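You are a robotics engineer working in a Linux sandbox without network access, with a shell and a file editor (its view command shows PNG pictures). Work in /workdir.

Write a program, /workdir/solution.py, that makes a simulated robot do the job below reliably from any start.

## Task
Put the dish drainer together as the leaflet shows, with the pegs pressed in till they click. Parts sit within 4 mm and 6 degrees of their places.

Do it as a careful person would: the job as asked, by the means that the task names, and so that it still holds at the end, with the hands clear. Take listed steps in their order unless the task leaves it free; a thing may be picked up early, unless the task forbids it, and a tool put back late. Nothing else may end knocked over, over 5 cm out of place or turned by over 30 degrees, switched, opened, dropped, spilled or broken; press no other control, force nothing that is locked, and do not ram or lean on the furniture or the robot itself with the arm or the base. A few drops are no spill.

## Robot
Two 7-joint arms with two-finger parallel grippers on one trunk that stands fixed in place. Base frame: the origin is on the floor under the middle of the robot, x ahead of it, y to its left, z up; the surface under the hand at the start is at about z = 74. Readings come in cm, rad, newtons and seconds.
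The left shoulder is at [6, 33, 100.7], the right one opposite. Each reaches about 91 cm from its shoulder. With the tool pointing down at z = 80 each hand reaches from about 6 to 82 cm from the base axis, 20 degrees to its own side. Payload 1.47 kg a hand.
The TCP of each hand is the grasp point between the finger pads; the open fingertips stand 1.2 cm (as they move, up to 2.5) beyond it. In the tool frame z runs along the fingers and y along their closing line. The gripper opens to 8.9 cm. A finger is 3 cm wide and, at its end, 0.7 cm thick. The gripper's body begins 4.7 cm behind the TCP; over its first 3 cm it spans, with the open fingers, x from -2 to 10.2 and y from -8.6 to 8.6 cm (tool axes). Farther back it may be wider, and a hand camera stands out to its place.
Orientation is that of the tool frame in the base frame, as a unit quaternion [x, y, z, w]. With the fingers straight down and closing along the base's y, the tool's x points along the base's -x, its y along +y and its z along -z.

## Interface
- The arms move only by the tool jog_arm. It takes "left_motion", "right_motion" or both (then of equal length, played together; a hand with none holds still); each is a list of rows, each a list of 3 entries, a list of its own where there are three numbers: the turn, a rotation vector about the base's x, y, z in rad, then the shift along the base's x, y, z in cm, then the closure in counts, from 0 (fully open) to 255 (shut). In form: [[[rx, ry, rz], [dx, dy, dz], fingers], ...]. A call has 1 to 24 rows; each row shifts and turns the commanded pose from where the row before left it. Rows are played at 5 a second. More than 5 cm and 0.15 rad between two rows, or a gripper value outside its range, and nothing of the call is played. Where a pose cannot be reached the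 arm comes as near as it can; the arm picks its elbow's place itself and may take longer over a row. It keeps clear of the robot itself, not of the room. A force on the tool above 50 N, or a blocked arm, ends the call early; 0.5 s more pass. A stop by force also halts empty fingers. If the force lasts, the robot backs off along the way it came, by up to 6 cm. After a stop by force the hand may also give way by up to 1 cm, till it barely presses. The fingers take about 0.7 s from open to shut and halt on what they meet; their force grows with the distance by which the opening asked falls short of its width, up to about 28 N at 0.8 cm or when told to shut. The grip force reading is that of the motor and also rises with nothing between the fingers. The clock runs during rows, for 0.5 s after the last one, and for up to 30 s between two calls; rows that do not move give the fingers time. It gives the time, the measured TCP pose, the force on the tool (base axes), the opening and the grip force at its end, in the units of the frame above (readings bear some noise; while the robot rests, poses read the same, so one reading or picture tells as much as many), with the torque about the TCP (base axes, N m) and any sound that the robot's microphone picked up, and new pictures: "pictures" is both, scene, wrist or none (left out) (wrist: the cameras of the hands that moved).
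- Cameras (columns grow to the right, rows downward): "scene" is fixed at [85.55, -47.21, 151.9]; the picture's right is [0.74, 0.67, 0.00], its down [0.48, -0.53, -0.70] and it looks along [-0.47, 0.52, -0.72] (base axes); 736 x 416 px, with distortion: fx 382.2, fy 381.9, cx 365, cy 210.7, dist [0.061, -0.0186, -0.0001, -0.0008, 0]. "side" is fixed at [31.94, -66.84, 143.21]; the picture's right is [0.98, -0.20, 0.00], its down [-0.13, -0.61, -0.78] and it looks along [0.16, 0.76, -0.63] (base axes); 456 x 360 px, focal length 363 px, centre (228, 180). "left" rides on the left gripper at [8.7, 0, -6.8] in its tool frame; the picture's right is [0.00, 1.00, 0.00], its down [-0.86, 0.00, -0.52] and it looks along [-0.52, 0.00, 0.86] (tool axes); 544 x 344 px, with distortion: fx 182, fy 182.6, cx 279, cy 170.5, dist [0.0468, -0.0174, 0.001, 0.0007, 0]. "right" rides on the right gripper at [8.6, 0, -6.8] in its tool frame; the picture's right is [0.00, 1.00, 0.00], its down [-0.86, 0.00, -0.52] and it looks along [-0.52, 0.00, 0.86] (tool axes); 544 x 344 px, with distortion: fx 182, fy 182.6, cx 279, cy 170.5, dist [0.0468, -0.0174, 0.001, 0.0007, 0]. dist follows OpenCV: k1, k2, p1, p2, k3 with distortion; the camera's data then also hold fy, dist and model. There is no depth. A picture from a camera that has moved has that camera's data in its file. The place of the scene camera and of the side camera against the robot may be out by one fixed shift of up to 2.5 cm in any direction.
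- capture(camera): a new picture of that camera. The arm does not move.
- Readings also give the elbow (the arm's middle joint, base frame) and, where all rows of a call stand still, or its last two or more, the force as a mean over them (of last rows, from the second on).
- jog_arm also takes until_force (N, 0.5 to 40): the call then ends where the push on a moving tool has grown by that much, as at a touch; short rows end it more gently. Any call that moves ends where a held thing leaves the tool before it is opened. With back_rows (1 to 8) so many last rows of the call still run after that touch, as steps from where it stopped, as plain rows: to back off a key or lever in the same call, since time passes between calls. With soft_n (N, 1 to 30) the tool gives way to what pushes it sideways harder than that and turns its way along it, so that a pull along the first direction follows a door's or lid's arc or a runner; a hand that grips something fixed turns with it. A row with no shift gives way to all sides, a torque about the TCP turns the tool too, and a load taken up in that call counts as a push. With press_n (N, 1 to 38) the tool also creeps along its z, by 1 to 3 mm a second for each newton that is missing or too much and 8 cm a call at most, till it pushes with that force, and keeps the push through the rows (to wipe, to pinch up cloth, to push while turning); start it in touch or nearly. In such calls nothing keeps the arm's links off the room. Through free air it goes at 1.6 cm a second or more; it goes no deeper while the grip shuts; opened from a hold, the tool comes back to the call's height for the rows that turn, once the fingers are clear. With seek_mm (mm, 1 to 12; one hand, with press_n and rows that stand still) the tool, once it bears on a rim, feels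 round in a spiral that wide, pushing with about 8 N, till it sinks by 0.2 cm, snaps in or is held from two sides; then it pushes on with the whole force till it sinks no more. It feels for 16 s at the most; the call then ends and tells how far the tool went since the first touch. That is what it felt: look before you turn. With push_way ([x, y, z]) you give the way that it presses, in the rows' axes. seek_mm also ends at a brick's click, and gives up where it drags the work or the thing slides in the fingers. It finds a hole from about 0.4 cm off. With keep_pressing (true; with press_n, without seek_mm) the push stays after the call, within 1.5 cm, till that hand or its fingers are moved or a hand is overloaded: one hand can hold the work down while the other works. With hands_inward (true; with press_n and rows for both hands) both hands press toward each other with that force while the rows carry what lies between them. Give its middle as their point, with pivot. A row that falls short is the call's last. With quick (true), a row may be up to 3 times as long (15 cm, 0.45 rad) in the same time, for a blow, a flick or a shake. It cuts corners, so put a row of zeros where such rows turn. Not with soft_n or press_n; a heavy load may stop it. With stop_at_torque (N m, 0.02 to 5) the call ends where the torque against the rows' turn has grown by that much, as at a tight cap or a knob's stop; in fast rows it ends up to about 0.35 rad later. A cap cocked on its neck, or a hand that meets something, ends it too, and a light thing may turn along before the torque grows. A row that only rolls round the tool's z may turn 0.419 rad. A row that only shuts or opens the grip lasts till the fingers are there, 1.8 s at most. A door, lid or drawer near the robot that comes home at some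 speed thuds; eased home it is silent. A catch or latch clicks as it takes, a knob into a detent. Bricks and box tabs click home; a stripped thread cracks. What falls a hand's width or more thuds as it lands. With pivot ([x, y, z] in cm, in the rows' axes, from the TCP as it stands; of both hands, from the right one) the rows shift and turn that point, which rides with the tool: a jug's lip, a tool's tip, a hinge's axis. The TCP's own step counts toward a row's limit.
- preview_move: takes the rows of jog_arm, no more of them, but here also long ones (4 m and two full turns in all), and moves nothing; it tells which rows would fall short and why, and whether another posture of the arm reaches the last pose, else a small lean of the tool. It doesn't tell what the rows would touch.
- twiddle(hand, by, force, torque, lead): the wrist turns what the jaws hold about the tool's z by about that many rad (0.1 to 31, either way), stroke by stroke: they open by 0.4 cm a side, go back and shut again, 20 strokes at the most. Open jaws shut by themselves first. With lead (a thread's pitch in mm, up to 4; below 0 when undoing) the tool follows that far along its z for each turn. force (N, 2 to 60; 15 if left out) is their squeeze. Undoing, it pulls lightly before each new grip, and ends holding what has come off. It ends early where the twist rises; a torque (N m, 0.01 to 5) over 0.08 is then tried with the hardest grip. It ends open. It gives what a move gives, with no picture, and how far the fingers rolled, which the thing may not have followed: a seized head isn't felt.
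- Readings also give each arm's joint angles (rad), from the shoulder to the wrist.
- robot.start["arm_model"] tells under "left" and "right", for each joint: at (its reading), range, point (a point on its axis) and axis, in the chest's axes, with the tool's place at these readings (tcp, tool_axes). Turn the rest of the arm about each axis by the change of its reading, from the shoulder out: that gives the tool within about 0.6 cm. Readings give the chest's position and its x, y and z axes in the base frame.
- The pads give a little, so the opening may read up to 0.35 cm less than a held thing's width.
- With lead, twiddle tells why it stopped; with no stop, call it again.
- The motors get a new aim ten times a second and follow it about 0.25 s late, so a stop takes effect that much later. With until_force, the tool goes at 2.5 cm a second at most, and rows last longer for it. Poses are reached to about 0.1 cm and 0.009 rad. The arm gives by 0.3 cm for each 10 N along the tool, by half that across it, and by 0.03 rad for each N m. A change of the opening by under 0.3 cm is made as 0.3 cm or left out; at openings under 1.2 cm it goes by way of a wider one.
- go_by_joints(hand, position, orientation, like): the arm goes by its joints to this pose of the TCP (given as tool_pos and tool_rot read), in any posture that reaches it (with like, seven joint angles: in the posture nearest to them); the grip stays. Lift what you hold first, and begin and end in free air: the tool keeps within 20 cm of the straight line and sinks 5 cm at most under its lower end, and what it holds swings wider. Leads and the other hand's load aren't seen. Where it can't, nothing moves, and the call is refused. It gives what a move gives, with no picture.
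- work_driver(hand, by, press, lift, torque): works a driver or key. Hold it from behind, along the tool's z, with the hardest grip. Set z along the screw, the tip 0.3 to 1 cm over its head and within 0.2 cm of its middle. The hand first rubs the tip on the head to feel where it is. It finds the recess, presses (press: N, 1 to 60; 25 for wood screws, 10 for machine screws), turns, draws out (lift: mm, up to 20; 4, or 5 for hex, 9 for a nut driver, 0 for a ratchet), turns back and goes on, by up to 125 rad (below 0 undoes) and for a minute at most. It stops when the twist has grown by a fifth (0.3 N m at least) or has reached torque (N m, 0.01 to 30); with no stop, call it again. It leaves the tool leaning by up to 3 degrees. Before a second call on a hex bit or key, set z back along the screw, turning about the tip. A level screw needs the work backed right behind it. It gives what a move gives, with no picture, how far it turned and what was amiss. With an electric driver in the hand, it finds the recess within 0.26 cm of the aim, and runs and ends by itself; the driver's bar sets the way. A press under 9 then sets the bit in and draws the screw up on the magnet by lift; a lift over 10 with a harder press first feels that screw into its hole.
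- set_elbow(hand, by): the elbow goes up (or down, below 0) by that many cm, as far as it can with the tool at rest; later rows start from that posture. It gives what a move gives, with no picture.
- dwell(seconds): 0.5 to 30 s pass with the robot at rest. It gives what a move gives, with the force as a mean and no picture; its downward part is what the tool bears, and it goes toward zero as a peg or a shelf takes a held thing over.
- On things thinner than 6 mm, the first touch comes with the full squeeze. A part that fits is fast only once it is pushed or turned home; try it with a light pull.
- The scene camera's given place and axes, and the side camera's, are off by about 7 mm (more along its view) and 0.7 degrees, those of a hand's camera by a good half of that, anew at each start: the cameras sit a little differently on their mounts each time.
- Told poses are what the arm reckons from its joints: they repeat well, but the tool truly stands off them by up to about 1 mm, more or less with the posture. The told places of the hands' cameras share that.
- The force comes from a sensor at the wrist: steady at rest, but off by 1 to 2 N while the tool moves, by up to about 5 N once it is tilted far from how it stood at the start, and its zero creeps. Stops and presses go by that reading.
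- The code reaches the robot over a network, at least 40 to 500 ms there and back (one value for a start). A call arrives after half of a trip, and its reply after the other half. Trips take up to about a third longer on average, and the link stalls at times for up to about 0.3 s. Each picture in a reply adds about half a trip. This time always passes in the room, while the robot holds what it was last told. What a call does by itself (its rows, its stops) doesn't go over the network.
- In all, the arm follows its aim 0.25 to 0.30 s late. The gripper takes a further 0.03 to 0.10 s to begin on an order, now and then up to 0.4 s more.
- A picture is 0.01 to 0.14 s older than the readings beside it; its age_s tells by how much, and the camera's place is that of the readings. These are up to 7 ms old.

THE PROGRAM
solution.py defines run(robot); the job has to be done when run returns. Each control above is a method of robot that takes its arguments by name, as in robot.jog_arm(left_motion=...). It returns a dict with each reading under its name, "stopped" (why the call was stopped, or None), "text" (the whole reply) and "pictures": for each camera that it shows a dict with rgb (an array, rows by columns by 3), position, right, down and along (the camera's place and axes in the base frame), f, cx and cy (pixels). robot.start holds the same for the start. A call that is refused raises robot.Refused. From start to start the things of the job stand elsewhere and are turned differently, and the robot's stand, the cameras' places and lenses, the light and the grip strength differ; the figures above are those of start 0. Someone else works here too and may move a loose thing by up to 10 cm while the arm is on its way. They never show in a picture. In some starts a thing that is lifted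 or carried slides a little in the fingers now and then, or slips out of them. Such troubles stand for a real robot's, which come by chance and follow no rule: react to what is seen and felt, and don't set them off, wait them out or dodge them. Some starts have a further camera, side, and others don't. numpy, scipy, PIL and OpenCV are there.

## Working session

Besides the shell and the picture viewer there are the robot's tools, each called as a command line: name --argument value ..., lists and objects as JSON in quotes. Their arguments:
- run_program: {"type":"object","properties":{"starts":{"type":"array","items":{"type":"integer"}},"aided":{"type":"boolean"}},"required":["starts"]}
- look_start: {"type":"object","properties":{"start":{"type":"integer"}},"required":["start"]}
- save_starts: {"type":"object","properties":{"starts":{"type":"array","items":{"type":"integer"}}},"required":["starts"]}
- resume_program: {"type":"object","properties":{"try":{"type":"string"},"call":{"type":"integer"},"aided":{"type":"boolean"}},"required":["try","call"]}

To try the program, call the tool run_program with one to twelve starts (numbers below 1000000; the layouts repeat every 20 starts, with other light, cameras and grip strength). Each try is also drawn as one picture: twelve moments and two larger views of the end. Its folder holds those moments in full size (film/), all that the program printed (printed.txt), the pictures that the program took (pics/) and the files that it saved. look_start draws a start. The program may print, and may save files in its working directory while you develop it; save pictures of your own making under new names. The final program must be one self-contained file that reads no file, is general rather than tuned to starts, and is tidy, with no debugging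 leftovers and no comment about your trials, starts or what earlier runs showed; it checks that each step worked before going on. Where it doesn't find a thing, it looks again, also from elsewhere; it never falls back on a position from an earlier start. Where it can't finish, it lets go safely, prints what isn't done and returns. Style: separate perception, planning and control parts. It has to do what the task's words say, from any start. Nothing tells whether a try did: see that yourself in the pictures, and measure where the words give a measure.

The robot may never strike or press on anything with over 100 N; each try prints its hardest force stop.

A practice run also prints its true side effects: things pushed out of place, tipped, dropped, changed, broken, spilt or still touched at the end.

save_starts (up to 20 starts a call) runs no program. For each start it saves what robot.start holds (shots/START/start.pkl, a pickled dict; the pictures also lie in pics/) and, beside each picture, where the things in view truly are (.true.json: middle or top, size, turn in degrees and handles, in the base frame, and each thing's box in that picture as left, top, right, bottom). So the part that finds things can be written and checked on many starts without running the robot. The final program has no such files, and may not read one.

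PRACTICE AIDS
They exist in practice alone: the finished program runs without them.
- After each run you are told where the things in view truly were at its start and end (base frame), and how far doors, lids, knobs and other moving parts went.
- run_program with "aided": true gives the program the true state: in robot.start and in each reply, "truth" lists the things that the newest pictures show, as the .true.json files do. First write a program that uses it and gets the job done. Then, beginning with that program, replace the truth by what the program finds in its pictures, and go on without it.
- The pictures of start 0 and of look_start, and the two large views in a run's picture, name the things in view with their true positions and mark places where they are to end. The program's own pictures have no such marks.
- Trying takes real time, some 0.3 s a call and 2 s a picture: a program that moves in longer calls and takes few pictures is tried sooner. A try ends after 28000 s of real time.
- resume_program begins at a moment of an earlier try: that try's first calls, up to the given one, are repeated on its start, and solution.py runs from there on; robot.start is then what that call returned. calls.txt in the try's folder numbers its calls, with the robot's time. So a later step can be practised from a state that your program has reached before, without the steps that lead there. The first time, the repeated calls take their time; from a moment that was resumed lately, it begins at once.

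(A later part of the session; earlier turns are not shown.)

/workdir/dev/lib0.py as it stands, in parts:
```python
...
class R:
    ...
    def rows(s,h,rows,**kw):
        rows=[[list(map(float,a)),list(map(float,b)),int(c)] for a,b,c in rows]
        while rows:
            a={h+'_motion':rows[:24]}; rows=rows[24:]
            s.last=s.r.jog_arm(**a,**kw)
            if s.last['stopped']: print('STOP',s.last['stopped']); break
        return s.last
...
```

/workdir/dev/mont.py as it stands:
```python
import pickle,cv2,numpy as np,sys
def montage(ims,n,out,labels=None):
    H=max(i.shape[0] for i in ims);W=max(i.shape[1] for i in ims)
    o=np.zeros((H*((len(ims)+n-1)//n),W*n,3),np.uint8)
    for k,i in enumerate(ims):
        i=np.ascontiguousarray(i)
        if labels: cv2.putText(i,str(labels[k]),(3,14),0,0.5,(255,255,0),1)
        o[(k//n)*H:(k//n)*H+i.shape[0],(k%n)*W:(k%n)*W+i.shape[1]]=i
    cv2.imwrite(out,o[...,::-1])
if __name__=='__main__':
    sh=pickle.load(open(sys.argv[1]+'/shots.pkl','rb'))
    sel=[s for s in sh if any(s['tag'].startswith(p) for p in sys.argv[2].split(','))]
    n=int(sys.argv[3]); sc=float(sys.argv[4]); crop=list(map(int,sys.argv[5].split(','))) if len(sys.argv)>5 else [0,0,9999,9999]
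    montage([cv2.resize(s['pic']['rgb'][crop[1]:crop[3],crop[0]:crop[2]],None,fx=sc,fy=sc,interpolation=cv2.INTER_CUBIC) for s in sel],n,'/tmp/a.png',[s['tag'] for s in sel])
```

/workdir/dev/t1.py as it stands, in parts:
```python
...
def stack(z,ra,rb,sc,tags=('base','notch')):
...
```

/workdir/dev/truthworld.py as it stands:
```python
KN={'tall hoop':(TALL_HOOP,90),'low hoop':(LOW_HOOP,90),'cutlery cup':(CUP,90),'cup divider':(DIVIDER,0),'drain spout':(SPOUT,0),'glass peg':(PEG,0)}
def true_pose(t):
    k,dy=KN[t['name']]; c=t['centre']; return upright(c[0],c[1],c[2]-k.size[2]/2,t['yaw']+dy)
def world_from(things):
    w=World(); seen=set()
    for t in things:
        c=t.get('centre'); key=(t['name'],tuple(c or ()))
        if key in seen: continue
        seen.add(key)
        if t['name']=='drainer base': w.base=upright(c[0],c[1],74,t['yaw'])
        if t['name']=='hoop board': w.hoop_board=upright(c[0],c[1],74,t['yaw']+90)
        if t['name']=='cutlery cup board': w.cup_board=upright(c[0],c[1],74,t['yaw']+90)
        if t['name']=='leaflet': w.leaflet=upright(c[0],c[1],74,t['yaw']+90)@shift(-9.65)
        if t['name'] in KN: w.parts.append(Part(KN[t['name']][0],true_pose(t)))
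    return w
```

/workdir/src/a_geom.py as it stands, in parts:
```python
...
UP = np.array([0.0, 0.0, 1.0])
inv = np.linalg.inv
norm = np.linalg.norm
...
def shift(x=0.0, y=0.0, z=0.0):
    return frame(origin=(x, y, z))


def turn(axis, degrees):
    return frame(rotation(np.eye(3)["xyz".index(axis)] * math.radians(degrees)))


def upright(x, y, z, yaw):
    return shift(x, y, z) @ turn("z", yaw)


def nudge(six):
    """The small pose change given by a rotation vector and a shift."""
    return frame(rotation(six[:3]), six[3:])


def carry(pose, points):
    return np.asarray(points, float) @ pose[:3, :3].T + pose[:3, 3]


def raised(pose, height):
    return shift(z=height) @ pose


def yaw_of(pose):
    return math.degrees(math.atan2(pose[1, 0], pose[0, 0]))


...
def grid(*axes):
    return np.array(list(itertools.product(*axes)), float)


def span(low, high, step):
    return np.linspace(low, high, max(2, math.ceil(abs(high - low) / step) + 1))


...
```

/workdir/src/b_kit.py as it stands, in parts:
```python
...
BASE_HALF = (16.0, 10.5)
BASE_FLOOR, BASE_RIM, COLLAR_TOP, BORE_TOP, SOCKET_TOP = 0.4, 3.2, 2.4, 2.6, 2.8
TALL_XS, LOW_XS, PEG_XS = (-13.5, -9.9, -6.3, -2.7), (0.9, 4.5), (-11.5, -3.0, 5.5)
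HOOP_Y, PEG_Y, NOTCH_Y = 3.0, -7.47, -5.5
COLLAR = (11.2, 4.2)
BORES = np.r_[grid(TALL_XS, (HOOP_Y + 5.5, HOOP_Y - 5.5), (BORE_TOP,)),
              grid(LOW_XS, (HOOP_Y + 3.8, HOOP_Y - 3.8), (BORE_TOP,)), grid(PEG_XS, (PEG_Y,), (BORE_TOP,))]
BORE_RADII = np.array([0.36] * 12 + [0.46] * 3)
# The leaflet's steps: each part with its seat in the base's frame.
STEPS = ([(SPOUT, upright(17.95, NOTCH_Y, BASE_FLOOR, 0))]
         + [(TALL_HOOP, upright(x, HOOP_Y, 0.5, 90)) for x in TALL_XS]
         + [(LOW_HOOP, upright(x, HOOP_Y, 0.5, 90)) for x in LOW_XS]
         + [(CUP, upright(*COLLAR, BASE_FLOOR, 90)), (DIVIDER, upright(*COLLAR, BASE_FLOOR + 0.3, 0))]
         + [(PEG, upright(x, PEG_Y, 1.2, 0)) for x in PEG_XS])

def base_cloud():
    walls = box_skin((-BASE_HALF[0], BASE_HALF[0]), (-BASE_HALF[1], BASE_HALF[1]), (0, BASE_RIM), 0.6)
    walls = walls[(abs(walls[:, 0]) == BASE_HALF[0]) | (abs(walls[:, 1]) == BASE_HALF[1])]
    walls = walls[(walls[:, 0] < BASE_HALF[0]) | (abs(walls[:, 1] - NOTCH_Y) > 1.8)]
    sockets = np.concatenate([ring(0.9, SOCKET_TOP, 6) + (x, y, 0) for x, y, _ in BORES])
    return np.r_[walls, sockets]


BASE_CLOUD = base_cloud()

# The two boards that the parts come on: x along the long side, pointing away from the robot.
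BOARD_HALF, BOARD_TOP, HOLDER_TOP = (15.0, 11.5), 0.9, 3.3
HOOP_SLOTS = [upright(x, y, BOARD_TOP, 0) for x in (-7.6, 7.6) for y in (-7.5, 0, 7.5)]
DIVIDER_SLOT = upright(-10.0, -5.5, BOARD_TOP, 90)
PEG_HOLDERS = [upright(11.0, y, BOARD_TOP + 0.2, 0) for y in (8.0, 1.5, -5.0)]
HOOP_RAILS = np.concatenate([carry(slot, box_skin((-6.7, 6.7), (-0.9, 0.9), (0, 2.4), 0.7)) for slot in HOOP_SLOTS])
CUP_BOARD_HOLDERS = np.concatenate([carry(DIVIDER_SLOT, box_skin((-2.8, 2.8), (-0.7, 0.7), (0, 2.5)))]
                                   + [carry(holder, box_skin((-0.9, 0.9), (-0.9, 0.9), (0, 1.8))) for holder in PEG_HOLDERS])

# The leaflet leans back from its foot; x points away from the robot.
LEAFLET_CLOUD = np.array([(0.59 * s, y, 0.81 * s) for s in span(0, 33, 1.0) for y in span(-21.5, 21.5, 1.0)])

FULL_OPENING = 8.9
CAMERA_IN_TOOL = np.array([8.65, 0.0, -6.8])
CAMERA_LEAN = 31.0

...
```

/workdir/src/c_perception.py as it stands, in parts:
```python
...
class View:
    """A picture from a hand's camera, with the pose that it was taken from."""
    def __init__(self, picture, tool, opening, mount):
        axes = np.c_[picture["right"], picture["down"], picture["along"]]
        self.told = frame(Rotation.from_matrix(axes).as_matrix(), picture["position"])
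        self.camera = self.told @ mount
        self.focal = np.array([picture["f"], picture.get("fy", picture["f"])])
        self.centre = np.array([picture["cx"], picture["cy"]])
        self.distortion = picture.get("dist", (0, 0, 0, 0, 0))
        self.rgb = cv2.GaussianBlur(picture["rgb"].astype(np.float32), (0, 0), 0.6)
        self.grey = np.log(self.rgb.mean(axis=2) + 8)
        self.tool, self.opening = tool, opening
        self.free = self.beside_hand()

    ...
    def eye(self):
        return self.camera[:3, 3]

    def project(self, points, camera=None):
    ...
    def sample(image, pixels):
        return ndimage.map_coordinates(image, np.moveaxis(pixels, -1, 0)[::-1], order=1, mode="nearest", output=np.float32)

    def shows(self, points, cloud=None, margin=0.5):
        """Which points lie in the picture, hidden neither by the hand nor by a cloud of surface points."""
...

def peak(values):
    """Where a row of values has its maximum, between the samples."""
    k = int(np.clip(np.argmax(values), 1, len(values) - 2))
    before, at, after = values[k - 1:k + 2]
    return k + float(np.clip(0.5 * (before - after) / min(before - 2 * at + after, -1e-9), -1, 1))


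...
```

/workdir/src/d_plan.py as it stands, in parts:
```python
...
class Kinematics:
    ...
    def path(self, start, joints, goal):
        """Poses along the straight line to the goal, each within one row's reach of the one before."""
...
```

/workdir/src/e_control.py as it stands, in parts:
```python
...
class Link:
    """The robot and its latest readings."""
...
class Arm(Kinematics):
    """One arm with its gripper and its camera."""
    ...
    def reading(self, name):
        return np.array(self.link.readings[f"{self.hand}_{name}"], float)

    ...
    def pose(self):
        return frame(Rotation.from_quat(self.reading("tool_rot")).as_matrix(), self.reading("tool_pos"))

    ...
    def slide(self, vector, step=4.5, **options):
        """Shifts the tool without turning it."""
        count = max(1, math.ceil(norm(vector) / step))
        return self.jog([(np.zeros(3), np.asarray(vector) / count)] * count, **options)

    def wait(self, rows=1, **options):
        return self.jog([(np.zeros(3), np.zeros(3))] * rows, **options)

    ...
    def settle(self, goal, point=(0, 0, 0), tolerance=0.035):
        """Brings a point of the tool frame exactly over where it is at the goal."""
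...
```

View /workdir/runs/006_start0/film.png

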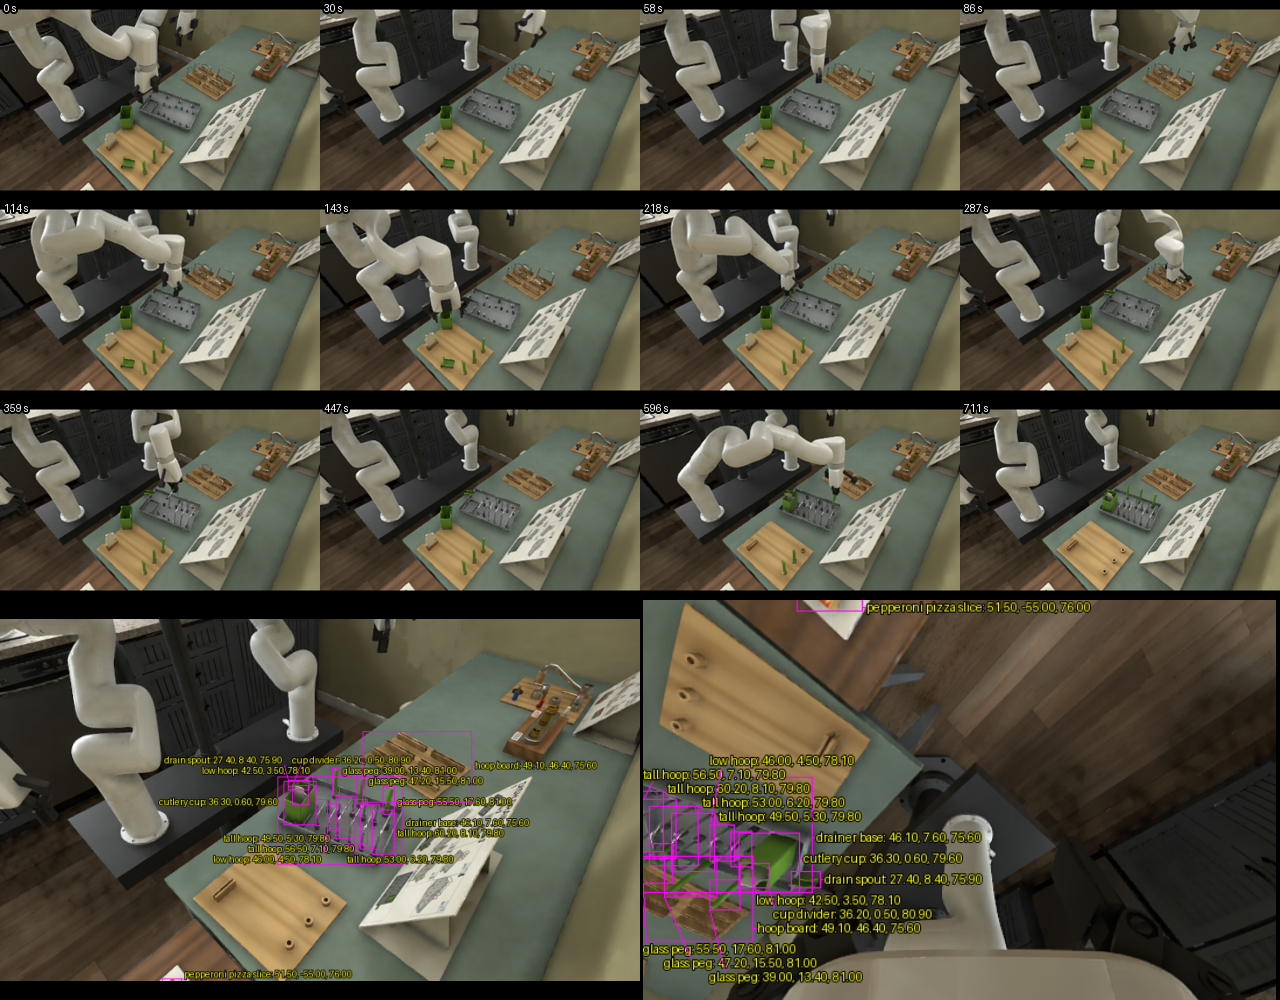

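```bash
cd /workdir; cat > dev/sh.py <<'E'
import pickle,cv2,numpy as np,sys,re,glob
sys.path.insert(0,'/workdir/dev')
from mont import montage
def load(run):
    d=glob.glob(f'/workdir/runs/{int(run):03d}_*')[0]; sh=pickle.load(open(d+'/shots.pkl','rb'))
    for s in sh: s['pic']['rgb']=cv2.imdecode(np.frombuffer(s['pic']['png'],np.uint8),1)
    return sh
if __name__=='__main__':
    sel=[s for s in load(sys.argv[1]) if re.fullmatch(sys.argv[2],s['tag'])]
    n=int(sys.argv[3]); sc=float(sys.argv[4]); crop=list(map(int,sys.argv[5].split(','))) if len(sys.argv)>5 else [0,0,9999,9999]
    montage([cv2.resize(s['pic']['rgb'][crop[1]:crop[3],crop[0]:crop[2]],None,fx=sc,fy=sc,interpolation=cv2.INTER_CUBIC) for s in sel],n,'/tmp/a.png',[s['tag'] for s in sel])
E
python3 dev/sh.py 6 '(1tal|3tal|5low)_(lift|hover|near|out)' 4 1.6 140,0,400,250; head -c 600 runs/006_start0/calls.txt; grep -n "until_force" runs/006_start0/calls.txt | cut -c1-60 | head -5
```

```text
1 1.7 s set_elbow
2 7.3 s jog_arm
3 9.6 s jog_arm
4 15.1 s jog_arm
5 17.7 s jog_arm
6 20.2 s jog_arm
7 20.2 s capture
8 22.8 s jog_arm
9 22.9 s capture
10 25.1 s set_elbow
11 29.6 s jog_arm
12 29.6 s capture
13 30.8 s set_elbow
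14 35.9 s jog_arm
15 38.4 s jog_arm
16 38.5 s capture
17 41.0 s jog_arm
18 41.1 s capture
19 42.7 s set_elbow
20 47.0 s jog_arm
21 47.1 s capture
22 48.1 s set_elbow
23 52.9 s jog_arm
24 58.4 s jog_arm
25 60.3 s jog_arm
26 60.4 s capture
27 63.1 s jog_arm
28 63.2 s capture
29 65.5 s jog_arm
30 65.6 s capture
31 68.3 s jog_arm
32 68.4 s capture
33 70.7 s jog_arm
34 70.8 
```

View /tmp/a.png

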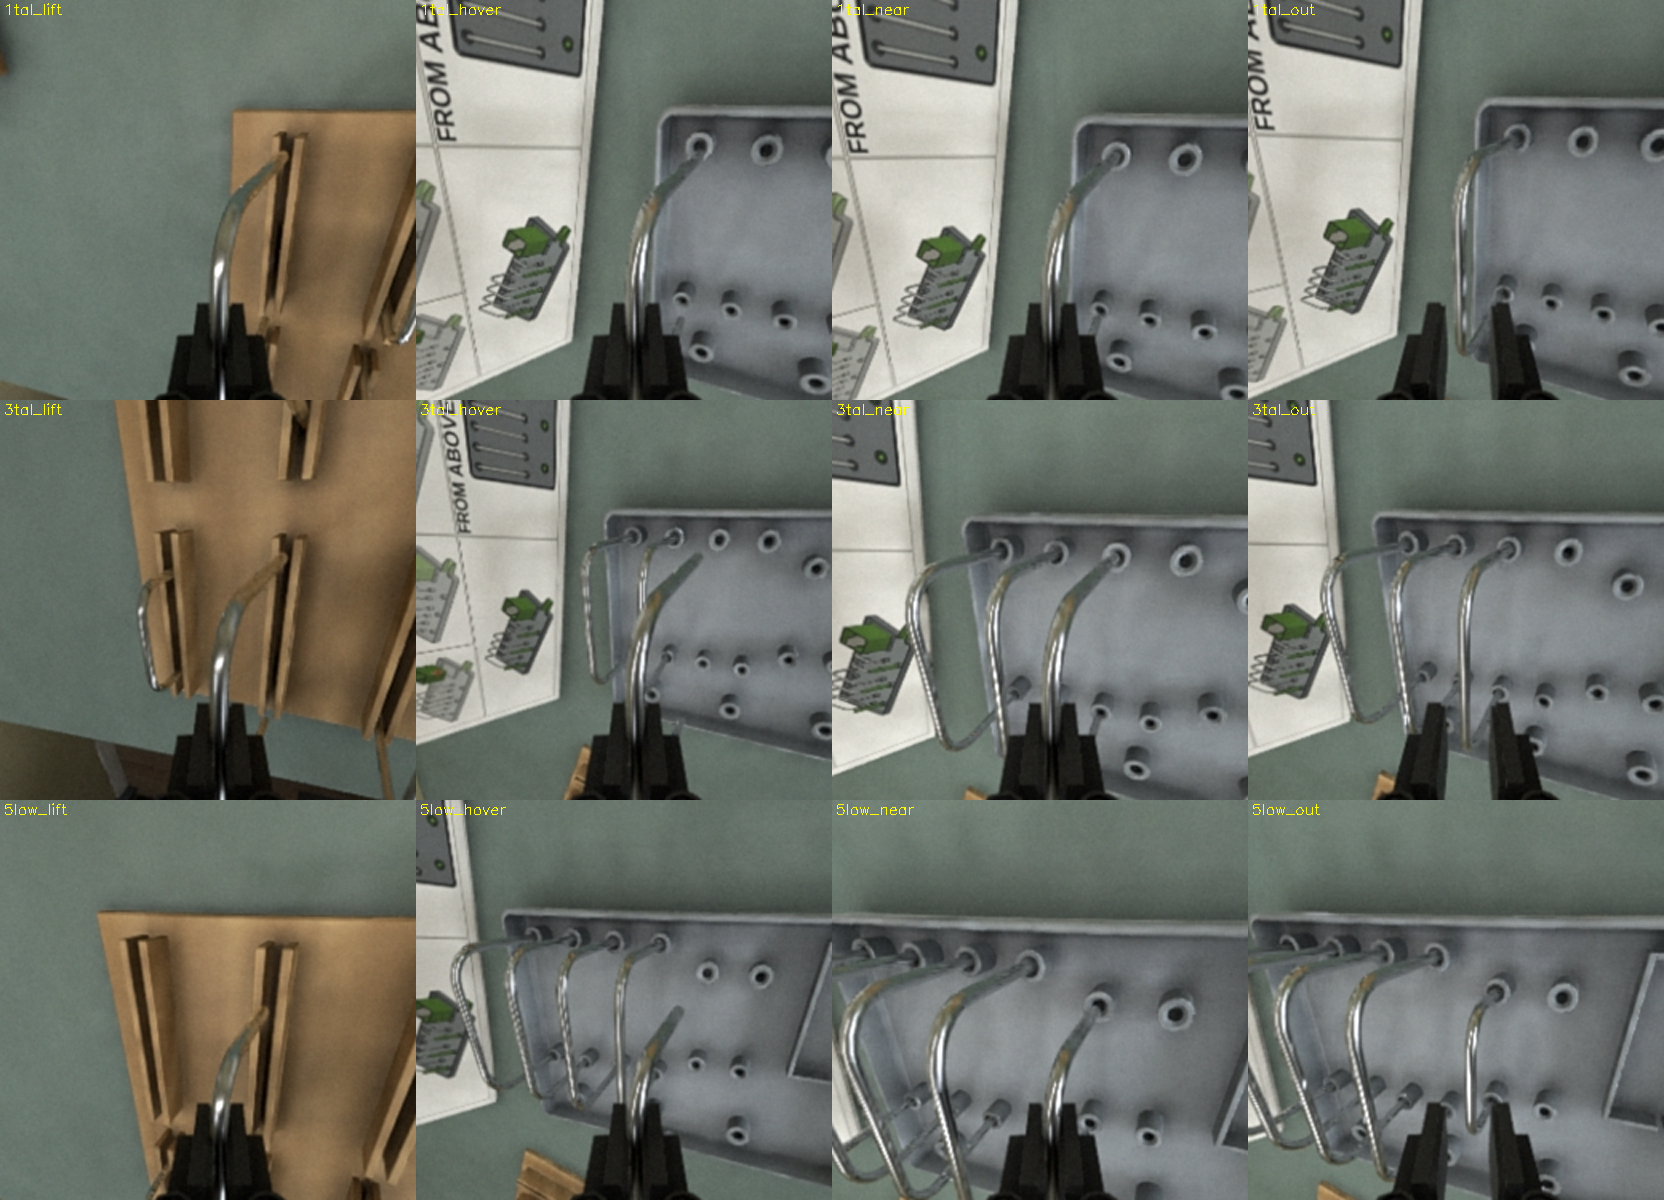

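```bash
cd /workdir; cat > dev/callno.py <<'E'
import sys,glob,re; sys.path.insert(0,'dev')
from sh import load
d=glob.glob(f'runs/{int(sys.argv[1]):03d}_*')[0]
c=[l.split()[0] for l in open(d+'/calls.txt') if 'capture' in l]
print({s['tag']:int(k) for s,k in zip(load(sys.argv[1]),c) if re.fullmatch(sys.argv[2],s['tag'])})
E
python3 dev/callno.py 6 '.*_(in|near)'
cat > dev/probe.py <<'E'
np.set_printoptions(precision=2,suppress=True,linewidth=200)
def run(robot):
    import pickle
    robot.start.setdefault('arm_model',None)
    link=Link(robot); a=Arm.__new__(Arm); a.link=link; a.hand=HAND; a.closure=255
    P0=a.pose; X=turn('z',-165.3)[:3,0]; Y=turn('z',-165.3)[:3,1]
    a.slide(UP*LIFT,0.7); top=a.pose
    for name,d in (('X',X),('Y',Y)):
        for o in OFFS:
            g=shift(*(d*o))@raised(P0,LIFT); e=a.settle(g,tolerance=0.025); a.wait(2); f0=a.reading('contact_force'); at=a.pose[:3,3]-P0[:3,3]
            s=a.slide(-UP*(at[2]-DEEP),0.1,until_force=FORCE); p=a.pose[:3,3]-P0[:3,3]; f=a.reading('contact_force')-f0
            print(name,o,'from',np.array([at@X,at@Y]),'stop' if s else 'free',np.array([p@X,p@Y,p[2]]),'F',np.array([f@X,f@Y,f[2]]),link.readings.get('heard'))
            a.slide(UP*(LIFT-p[2]),0.7)
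    print([(t['name'],t['centre'],t['yaw'],t['tilt']) for t in robot.capture(camera=HAND)['truth'] if t['name'] in('drainer base',NAME)])
E
mk(){ (cat src/a_geom.py src/b_kit.py src/c_perception.py src/d_plan.py src/e_control.py; echo "$1"; cat dev/probe.py) > solution.py; }
mk "HAND='left';LIFT=2.5;DEEP=0.8;FORCE=4;NAME='tall hoop';OFFS=(0,0.1,-0.1,0.2,-0.2,0.3,-0.3,0.4,-0.4)"
```

```text
{'0spo_near': 99, '0spo_in': 107, '1tal_near': 130, '1tal_in': 136, '2tal_near': 153, '2tal_in': 161, '3tal_near': 183, '3tal_in': 192, '4tal_near': 209, '4tal_in': 214, '5low_near': 236, '5low_in': 241, '6low_near': 265, '6low_in': 270, '7cup_near': 297, '7cup_in': 306, '8div_near': 330, '8div_in': 340, '9peg_near': 364, '9peg_in': 369, '10peg_near': 391, '10peg_in': 397, '11peg_near': 419, '11peg_in': 429}
```

resume_program --try "006_start0" --call 191 --aided true

```text
start 0: the program ran to its end; ended at 512 s after 135 calls; force stops 0; side effects: drainer hoop2 is still touched; picture: runs/007_start0/film.png
truly, at the start (base frame, cm): drainer base middle [45.8, 7.8, 75.6], turned -165.0 degrees; tall hoop middle [57.4, 53.1, 79.8], turned -96.0 degrees; tall hoop middle [55.9, 38.2, 79.8], turned -96.0 degrees; tall hoop middle [41.6, 47.2, 79.8], turned -96.0 degrees; tall hoop middle [40.8, 39.7, 79.8], turned -96.0 degrees; low hoop middle [56.7, 45.6, 78.1], turned -96.0 degrees; low hoop middle [42.3, 54.7, 78.1], turned -96.0 degrees; cutlery cup middle [35.3, -16.4, 79.6], turned 44.0 degrees; cup divider middle [40.5, -30.7, 80.5], turned -87.0 degrees; drain spout middle [53.1, -31.5, 76.0], turned 34.0 degrees; glass peg middle [60.8, -16.2, 80.8], turned 93.0 degrees; glass peg middle [61.1, -22.7, 80.8], turned 93.0 degrees; glass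 peg middle [61.5, -29.2, 80.8], turned 93.0 degrees; cutlery cup board middle [50.2, -24.7, 75.7], turned -87.0 degrees; leaflet middle [78.6, 6.0, 87.3], turned -87.0 degrees; hoop board middle [49.1, 46.4, 75.6], turned -96.0 degrees
truly, at the end (base frame, cm): drainer base middle [46.1, 7.6, 75.6], turned -165.0 degrees; tall hoop middle [60.2, 8.1, 79.8], turned -165.0 degrees; tall hoop middle [56.4, 7.1, 79.8], turned -165.0 degrees; tall hoop middle [52.4, 6.5, 82.4], turned -166.0 degrees; tall hoop middle [40.8, 39.7, 79.8], turned -96.0 degrees; low hoop middle [56.7, 45.6, 78.1], turned -96.0 degrees; low hoop middle [42.3, 54.7, 78.1], turned -96.0 degrees; cutlery cup middle [35.3, -16.4, 79.6], turned 44.0 degrees; cup divider middle [40.5, -30.7, 80.5], turned -87.0 degrees; drain spout middle [27.4, 8.4, 75.9], turned -165.0 degrees; glass peg middle [60.8, -16.2, 80.8], turned 93.0 degrees; glass peg middle [61.1, -22.7, 80.8], turned 93.0 degrees; glass peg middle [61.5, -29.2, 80.8], turned 93.0 degrees; leaflet middle [78.6, 6.0, 87.3], turned -87.0 degrees; cutlery cup board middle [50.2, -24.7, 75.7], turned -87.0 degrees; hoop board middle [49.1, 46.4, 75.6], turned -96.0 degrees
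X 0 from [ 0.01 -0.04] free [-0.05 -0.04  0.73] F [ 0.07 -0.12  0.3 ] None
X 0.1 from [ 0.07 -0.02] free [ 0.09 -0.02  0.76] F [ 0.17 -0.15  0.3 ] None
X -0.1 from [-0.19 -0.01] free [-0.21 -0.02  0.68] F [-0.1   0.03  0.2 ] None
X 0.2 from [ 0.13 -0.03] free [0.13 0.02 0.74] F [-0.1  -0.39  0.  ] None
X -0.2 from [-0.21 -0.02] free [-0.19  0.01  0.78] F [ 0.1  -0.03  0.3 ] None
X 0.3 from [ 0.3  -0.04] stop [ 0.29 -0.    1.79] F [ 0.1  -0.03  1.2 ] None
X -0.3 from [-0.31  0.03] free [-0.32 -0.01  0.74] F [0.03 0.1  0.1 ] None
X 0.4 from [0.39 0.  ] stop [0.35 0.02 1.79] F [0.27 0.24 1.1 ] None
X -0.4 from [-0.47 -0.  ] free [-0.47 -0.04  0.75] F [-0.09  0.44  0.1 ] None
Y 0 from [-0.02  0.01] stop [-0.05 -0.02  1.76] F [0.22 0.05 0.8 ] None
Y 0.1 from [0.04 0.09] stop [-0.07  0.15  1.79] F [-0.17 -0.26  0.9 ] None
Y -0.1 from [ 0.08 -0.11] stop [ 0.01 -0.09  1.74] F [-0.34 -0.12  0.8 ] None
Y 0.2 from [-0.05  0.2 ] stop [-0.08  0.22  1.77] F [-0.03 -0.1   0.9 ] None
Y -0.2 from [-0.01 -0.19] stop [-0.04 -0.15  1.77] F [-0.12 -0.07  1.  ] None
Y 0.3 from [0.   0.28] stop [-0.07  0.32  1.77] F [-0.23  0.68  0.9 ] None
Y -0.3 from [ 0.  -0.3] stop [-0.1  -0.27  1.77] F [ 0.41 -0.42  0.9 ] None
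Y 0.4 from [-0.    0.42] stop [-0.02  0.41  1.76] F [0.44 0.09 0.6 ] None
Y -0.4 from [ 0.   -0.47] stop [-0.08 -0.43  1.78] F [-0.29 -0.34  0.7 ] None
[('drainer base', [46.1, 7.6, 75.6], -165.0, 0), ('tall hoop', [60.2, 8.1, 79.8], -165.0, 5), ('tall hoop', [56.4, 7.1, 79.8], -165.0, 0), ('tall hoop', [52.4, 6.5, 82.4], -166.0, 4), ('tall hoop', [40.8, 39.7, 79.8], -96.0, 0)]
```

```bash
cd /workdir; python3 dev/sh.py 6 '(0spo|7cup|8div|10peg)_(pre|near|out)' 3 1.0
```

```text
(no output)
```

View /tmp/a.png

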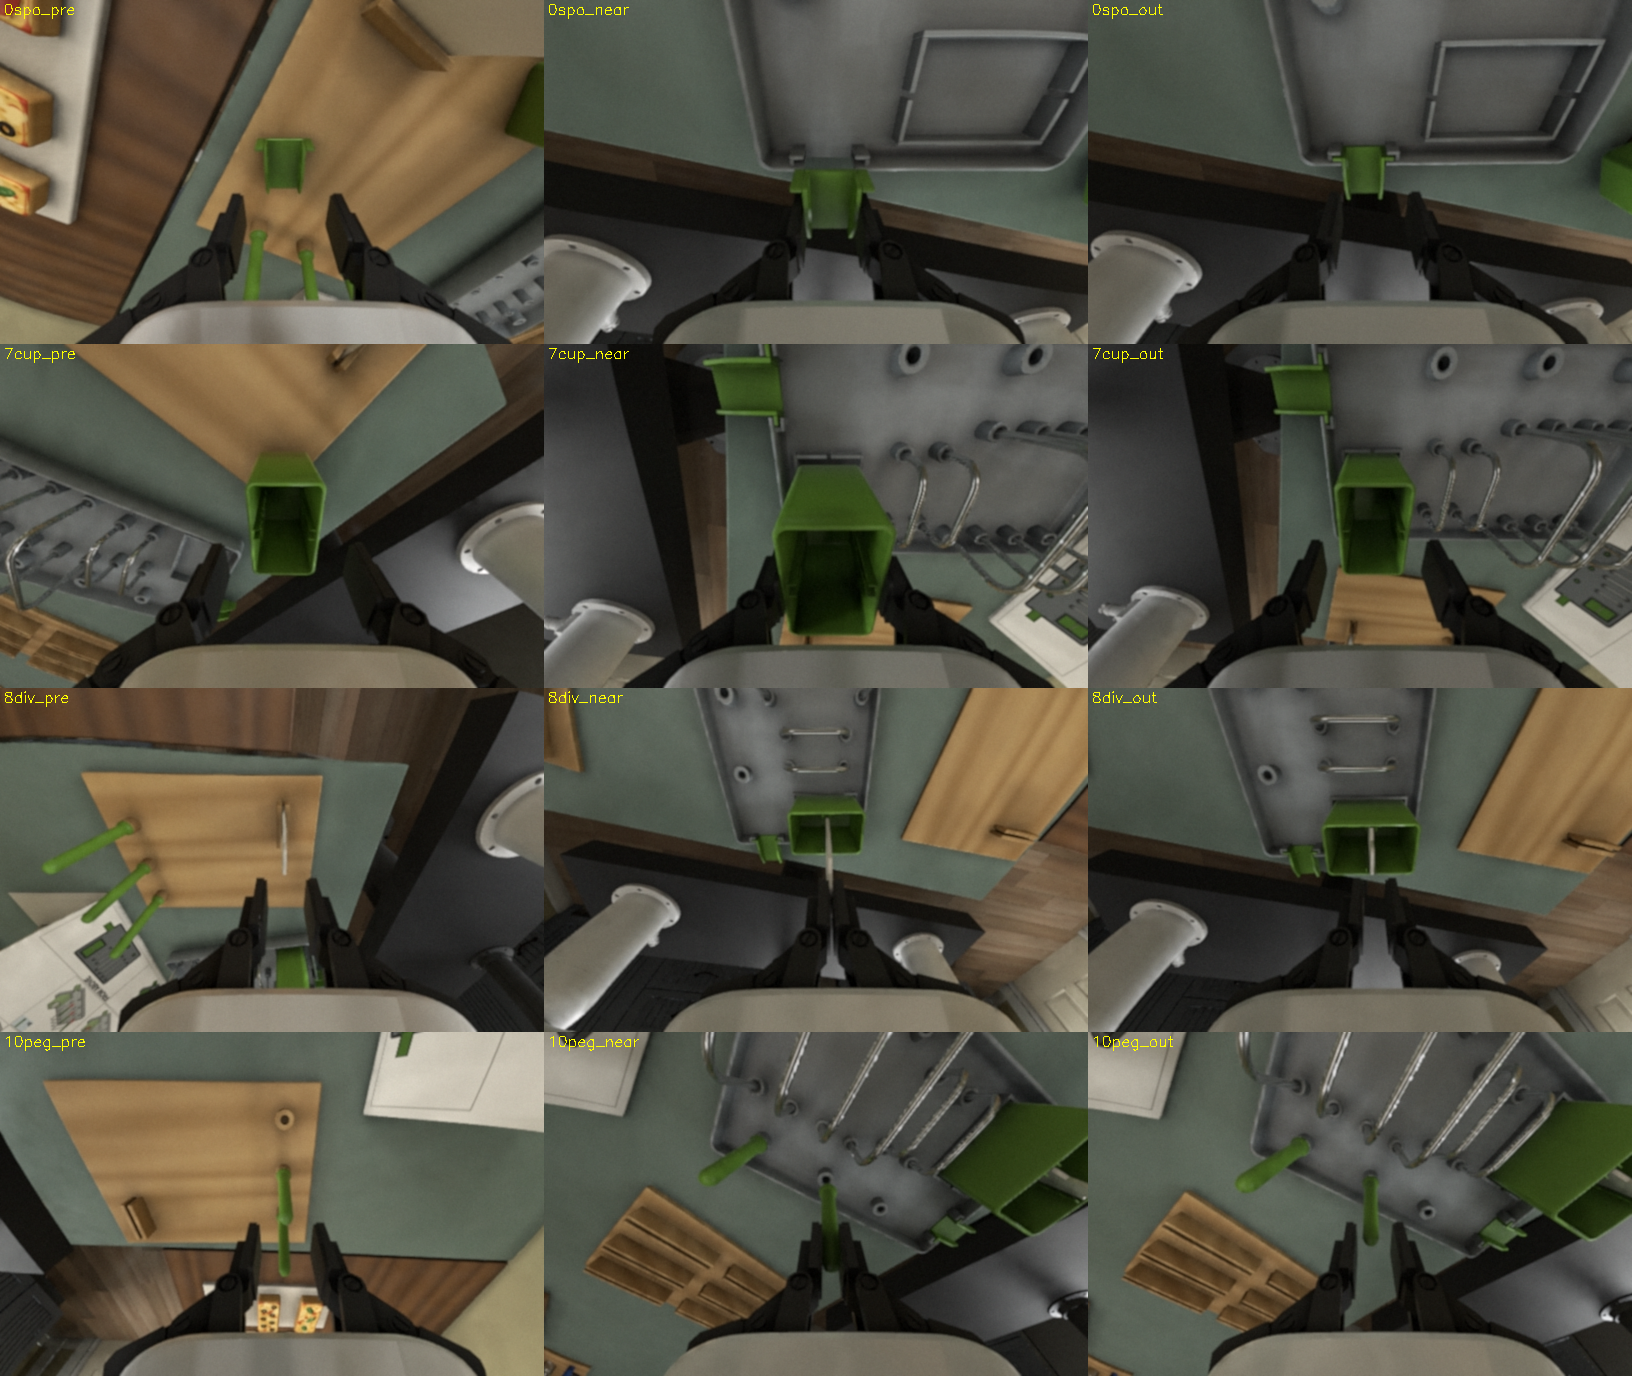

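```bash
cd /workdir; python3 - <<'E'
s=open('src/b_kit.py').read()
s=s.replace("BASE_FLOOR, BASE_RIM, COLLAR_TOP, BORE_TOP, SOCKET_TOP = 0.4, 3.2, 2.4, 2.6, 2.8","BASE_FLOOR, BASE_RIM, COLLAR_TOP, BORE_TOP, SOCKET_TOP = 0.88, 3.2, 2.4, 2.6, 2.8")
s=s.replace("upright(17.95, NOTCH_Y, BASE_FLOOR, 0)","upright(17.9, NOTCH_Y, 1.0, 0)").replace("HOOP_Y, 0.5, 90","HOOP_Y, BASE_FLOOR, 90").replace("BASE_FLOOR + 0.3, 0))]","1.3, 0))]").replace("PEG_Y, 1.2, 0","PEG_Y, 1.3, 0")
s=s.replace('''BASE_CLOUD = base_cloud()
''','''BASE_CLOUD = base_cloud()


def rectangle_marks(centre, half, z, corner, step):
    """Rows of a point on a level rectangle's sides, away from the corners, and the outward direction there."""
    marks = []
    for axis, sign in itertools.product((0, 1), (1, -1)):
        out, along = sign * np.eye(3)[axis], np.eye(3)[1 - axis]
        marks += [((*centre, z) + half[axis] * out + t * along, out)
                  for t in span(corner - half[1 - axis], half[1 - axis] - corner, step)]
    return np.array(marks)


# The light top faces of the rim and of the collar.
BASE_LINES = np.r_[rectangle_marks((0, 0), (15.85, 10.35), BASE_RIM, 1.5, 1.0), rectangle_marks(COLLAR, (3.05, 4.75), COLLAR_TOP, 0.9, 1.0)]
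BASE_LINES = BASE_LINES[(BASE_LINES[:, 0, 0] < 15.5) | (abs(BASE_LINES[:, 0, 1] - NOTCH_Y) > 3.2)]
''')
open('src/b_kit.py','w').write(s)
s=open('src/c_perception.py').read()
s=s[:s.index('def peak(')]
s=s.replace('''        self.tool, self.opening = tool, opening
''','''        self.tool, self.opening = tool, opening
''')
s+='''def peaks(rows):
    """Where each row of values has its maximum, between the samples; nan for a maximum at an end."""
    k = rows.argmax(axis=1)
    inner = np.clip(k, 1, rows.shape[1] - 2)
    before, at, after = (rows[np.arange(len(rows)), inner + d] for d in (-1, 0, 1))
    return np.where(k == inner, k + 0.5 * (before - after) / np.minimum(before - 2 * at + after, -1e-9), np.nan)


def unit(vectors):
    return vectors / np.maximum(norm(vectors, axis=-1, keepdims=True), 1e-9)


def square_to(vectors):
    return unit(vectors[:, ::-1] * (1, -1))


# ------------------------------------------------------------------------ fitting a model to pictures

@dataclass
class Marks:
    """Points of a model that were looked for in one view. Each is to lie on a line of the picture."""
    view: View
    points: np.ndarray          # in the model's frame
    pixels: np.ndarray          # a pixel on the line; nan where none was found
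    normals: np.ndarray         # across the line
    noise: float                # in pixels

    def __post_init__(self):
        found = np.isfinite(self.pixels[:, 0])
        self.sought = len(found)
        self.points, self.pixels, self.normals = self.points[found], self.pixels[found], self.normals[found]

    def errors(self, pose, camera=None):
        return ((self.view.project(carry(pose, self.points), camera) - self.pixels) * self.normals).sum(axis=1)


@dataclass
class Fit:
    pose: np.ndarray
    sought: int
    matched: int
    doubt: np.ndarray           # standard deviations of the turn and of the shift, in the model's frame

    @property
    def share(self):
        return self.matched / max(self.sought, 1)


def solve(misfit, state, spread):
    """Robust least squares, with `spread` as the deviations from zero that are to be expected of the state."""
    for _ in range(6):
        errors = misfit(state)
        slopes = np.stack([(misfit(state + 1e-4 * step) - errors) / 1e-4 for step in np.eye(len(state))], axis=1)
        weights = 1 / (1 + (errors / max(1.0, 1.5 * np.median(abs(errors)) if len(errors) else 0)) ** 2)
        normal = slopes.T @ (slopes * weights[:, None]) + np.diag(spread ** -2.0)
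        state = state - np.linalg.solve(normal, slopes.T @ (weights * errors) + state / spread ** 2)
    return state, np.sqrt(np.diag(inv(normal)))


def adjust(pose, sight, spread, reaches):
    """Moves a model till it matches the pictures. `sight(pose, reach)` gives the Marks found within `reach` cm."""
    state = np.zeros(6)
    for reach in reaches:
        marks = sight(pose @ nudge(state), reach)
        state, doubt = solve(lambda x: np.concatenate([m.errors(pose @ nudge(x)) / m.noise for m in marks] + [[]]),
                             state, np.array(spread))
    pose = pose @ nudge(state)
    return Fit(pose, sum(m.sought for m in marks), sum(int((abs(m.errors(pose)) < 1.2).sum()) for m in marks), doubt)


# ---------------------------------------------------------------------------------------- the base

def bore_marks(view, base, bores, reach, cloud=None):
    """The dark bores of the sockets, each as two marks."""
    step, places = 0.06, []
    bores = [k for k, seen in zip(bores, view.shows(carry(base, BORES[bores]), cloud, 0.8)) if seen]
    for k in bores:
        inner, slack = round(1.9 * BORE_RADII[k] / step), round(reach / step)
        ticks = np.arange(-inner - slack, inner + slack + 1) * step
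        offsets = grid(ticks, ticks, (0,)).reshape(len(ticks), len(ticks), 3)
        patch = view.sample(view.grey, view.project(carry(base, BORES[k] + offsets)))
        radius = norm(offsets, axis=2)[slack:-slack, slack:-slack]
        bright, disc = np.clip((radius - BORE_RADII[k]) / 0.25 + 0.5, 0, 1), radius <= inner * step
        match = cv2.matchTemplate(patch, ((bright - bright[disc].mean()) * disc / disc.sum()).astype(np.float32), cv2.TM_CCORR)
        i, j = np.unravel_index(match.argmax(), match.shape)
        window = patch[i:i + len(disc), j:j + len(disc)][disc]
        clear = match[i, j] > 0.02 and np.corrcoef(window, bright[disc])[0, 1] > 0.7
        places.append(BORES[k] + np.r_[peaks(np.stack([match[:, j], match[i]])) - slack, 0] * (step if clear else np.nan))
    pixels = view.project(carry(base, np.reshape(places, (-1, 3))))
    return Marks(view, np.repeat(BORES[bores], 2, axis=0), np.repeat(pixels, 2, axis=0), np.tile(np.eye(2), (len(bores), 1)), 0.4)


def level_profiles(view, image, pose, lines, ticks):
    """Profiles of an image across the level lines of a model, and the lines' normals in the picture."""
    points, out = lines[:, 0], lines[:, 1]
    along = np.cross(UP, out)
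    samples = points[:, None, None] + ticks[:, None, None] * out[:, None, None] + span(-0.4, 0.4, 0.2)[:, None] * along[:, None, None]
    tangents = view.project(carry(pose, points + 0.1 * along)) - view.project(carry(pose, points))
    return view.sample(image, view.project(carry(pose, samples))).mean(axis=2), square_to(tangents)


def rim_marks(view, base, reach, cloud=None):
    """The light top faces of the rim and of the collar."""
    step, side = 0.04, 8
    lines = BASE_LINES[view.shows(carry(base, BASE_LINES[:, 0]), cloud, 0.7)]
    slack = round(reach / step)
    profiles, normals = level_profiles(view, view.grey, base, lines, np.arange(-slack - side, slack + side + 1) * step)
    rise, fall = profiles[:, side:-side] - profiles[:, :-2 * side], profiles[:, side:-side] - profiles[:, 2 * side:]
    ridge = np.minimum(rise, fall) + 0.25 * (rise + fall)
    offsets = np.where(np.minimum(rise, fall).max(axis=1) > 0.03, (peaks(ridge) - slack) * step, np.nan)
    return Marks(view, lines[:, 0], view.project(carry(base, lines[:, 0] + offsets[:, None] * lines[:, 1])), normals, 1.5)


def fit_base(views, base, bores, cloud=None, reaches=(1.0, 0.5, 0.25)):
    def sight(pose, reach):
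        return ([bore_marks(view, pose, bores, reach, cloud) for view in views]
                + [rim_marks(view, pose, reach, cloud) for view in views])

    return adjust(base, sight, (0.002, 0.002, 0.05, 1.0, 1.0, 0.08), reaches)


def calibrate(views, base):
    """How the camera sits on its hand and where the base is, from views of its bores; None if they don't agree."""
    spread = np.array([0.01, 0.01, 0.01, 0.5, 0.5, 1.0, 0.002, 0.002, 0.1, 2.0, 2.0, 0.3])
    state = np.zeros(12)

    def misfit(x):
        return np.concatenate([m.errors(base @ nudge(x[6:]), m.view.told @ nudge(x[:6])) / m.noise for m in marks])

    for reach in (1.0, 0.6, 0.3):
        marks = [bore_marks(view, base @ nudge(state[6:]), range(len(BORES)), reach) for view in views]
        state, doubt = solve(misfit, state, spread)
        for view in views:
            view.camera = view.told @ nudge(state[:6])
    if (abs(misfit(state)) < 2).sum() < 80:
        return None
    print('calib', len(misfit(state)) // 2, np.median(abs(misfit(state))) * 0.4, state, doubt)
    return nudge(state[:6]), base @ nudge(state[6:])

'''
open('src/c_perception.py','w').write(s)
E
cat > dev/off.py <<'E'
import sys,time; sys.path.insert(0,'/workdir/dev')
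from sh import *
exec(''.join(open('/workdir/'+f).read() for f in ['src/a_geom.py','src/b_kit.py','src/c_perception.py','src/d_plan.py','dev/truthworld.py']))
np.set_printoptions(precision=3,suppress=True,linewidth=200)
def view(s,mount=None):
    v=View(s['pic'],s['tool'],s['opening'],s['mount'] if mount is None else mount); v.s=s; return v
def tbase(s):
    t=[t for t in s['truth'] if t['name']=='drainer base'][0]; return upright(*t['centre'][:2],74,t['yaw'])
def draw(v,pts,col,im=None,sc=3,box=None):
    if im is None: im=cv2.resize(v.s['pic']['rgb'],None,fx=sc,fy=sc,interpolation=cv2.INTER_CUBIC)
    for u in pts:
        if np.isfinite(u).all() and abs(u).max()<5000: cv2.circle(im,(int((u[0]+0.5)*sc*4),int((u[1]+0.5)*sc*4)),4,col,-1,cv2.LINE_AA,2)
    return im
E
cat > dev/t5.py <<'E'
from off import *
sh=load(6); allv=[]
for h in('left','right'):
    vs=[view(s,np.eye(4)) for s in sh if s['tag']=='calib' and s['hand']==h]
    m,b=calibrate(vs,tbase(vs[0].s)); allv+=[(v,b) for v in vs]
    for v in vs:
        f=adjust(b,lambda p,r:[bore_marks(v,p,range(15),r)],(0.002,0.002,0.05,1,1,0.08),(0.5,0.25))
        g=adjust(b,lambda p,r:[rim_marks(v,p,r)],(0.002,0.002,0.05,1,1,0.08),(0.5,0.25))
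        print((inv(b)@f.pose)[:3,3],round(yaw_of(inv(b)@f.pose),2),'| rim',(inv(f.pose)@g.pose)[:3,3],round(yaw_of(inv(f.pose)@g.pose),2),g.matched,g.sought)
# per line offsets
groups={}
for v,b in allv:
    f=adjust(b,lambda p,r:[bore_marks(v,p,range(15),r)],(0.002,0.002,0.05,1,1,0.08),(0.5,0.25)); m=rim_marks(v,f.pose,0.4); e=m.errors(f.pose)
    for k,p in enumerate(m.points):
        l=BASE_LINES[np.argmin(norm(BASE_LINES[:,0]-p,axis=1))]; u=lambda d:(v.project(carry(f.pose,p+0.01*d))-v.project(carry(f.pose,p)))@m.normals[k]/0.01
        groups.setdefault((p[2],tuple(l[1])),[]).append((u(l[1]),u(UP),-e[k]))
for k,g in groups.items():
    g=np.array(g); x,d=solve(lambda x:(g[:,:2]@x-g[:,2])/0.5,np.zeros(2),np.ones(2)); print(k,len(g),'out,up',x,d,'res',np.median(abs(g[:,:2]@x-g[:,2])).round(2))
E
cd dev; python3 t5.py
```

```text
calib 84 0.14796191085675758 [-0.004  0.002  0.     0.141  0.184  0.028  0.003  0.002 -0.006  0.066  0.259  0.001] [0.002 0.005 0.008 0.083 0.155 0.23  0.001 0.001 0.01  0.007 0.007 0.273]
[-0.005  0.02  -0.022] 0.04 | rim [ 0.007 -0.01  -0.059] -0.06 85 85
[-0.005  0.002 -0.018] -0.01 | rim [ 0.056 -0.043 -0.074] 0.12 84 92
[ 0.004  0.006 -0.002] 0.01 | rim [ 0.041 -0.056 -0.086] 0.15 100 105
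[ 0.005 -0.014 -0.01 ] -0.04 | rim [-0.043 -0.008 -0.013] -0.02 92 93
[ 0.004 -0.009  0.018] 0.02 | rim [ 0.049  0.031 -0.096] -0.09 95 98
[-0.018  0.001  0.004] 0.01 | rim [ 0.038  0.06  -0.091] 0.02 122 122
calib 85 0.16446444047429765 [ 0.004  0.002  0.003 -0.481  0.161 -0.931  0.     0.001 -0.005  0.072  0.093 -0.094] [0.002 0.006 0.008 0.092 0.156 0.23  0.001 0.001 0.01  0.007 0.007 0.274]
[ 0.002 -0.     0.011] -0.04 | rim [ 0.055 -0.05  -0.078] 0.13 100 112
[-0.006 -0.001  0.001] -0.01 | rim [ 0.086 -0.03  -0.049] 0.12 98 105
[ 0.012  0.013 -0.015] 0.08 | rim [-0.026 -0.011 -0.016] -0.11 85 97
[-0.01   0.001  0.001] -0.03 | rim [ 0.045  0.051 -0.07 ] 0.04 103 107
[ 0.016 -0.002 -0.01 ] 0.07 | rim [ 0.041  0.031 -0.07 ] -0.1 106 110
[-0.009 -0.009  0.003] -0.07 | rim [-0.008 -0.005 -0.057] 0.0 80 90
(np.float64(3.2), (np.float64(-1.0), np.float64(-0.0), np.float64(-0.0))) 146 out,up [-0.063 -0.107] [0.021 0.03 ] res 0.26
(np.float64(3.2), (np.float64(0.0), np.float64(1.0), np.float64(0.0))) 303 out,up [-0.06   0.059] [0.006 0.014] res 0.14
(np.float64(3.2), (np.float64(-0.0), np.float64(-1.0), np.float64(-0.0))) 294 out,up [-0.08   0.113] [0.006 0.014] res 0.15
(np.float64(2.4), (np.float64(-1.0), np.float64(-0.0), np.float64(-0.0))) 107 out,up [ 0.012 -0.019] [0.009 0.024] res 0.11
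(np.float64(2.4), (np.float64(0.0), np.float64(1.0), np.float64(0.0))) 63 out,up [-0.004 -0.096] [0.011 0.03 ] res 0.09
(np.float64(2.4), (np.float64(-0.0), np.float64(-1.0), np.float64(-0.0))) 63 out,up [ 0.017 -0.025] [0.008 0.03 ] res 0.12
(np.float64(3.2), (np.float64(1.0), np.float64(0.0), np.float64(0.0))) 99 out,up [-0.013  0.037] [0.033 0.044] res 0.18
(np.float64(2.4), (np.float64(1.0), np.float64(0.0), np.float64(0.0))) 85 out,up [ 0.16  -0.311] [0.032 0.046] res 0.11
```

```bash
cd /workdir; python3 dev/sh.py 6 'over|board' 3 1.0
```

```text
(no output)
```

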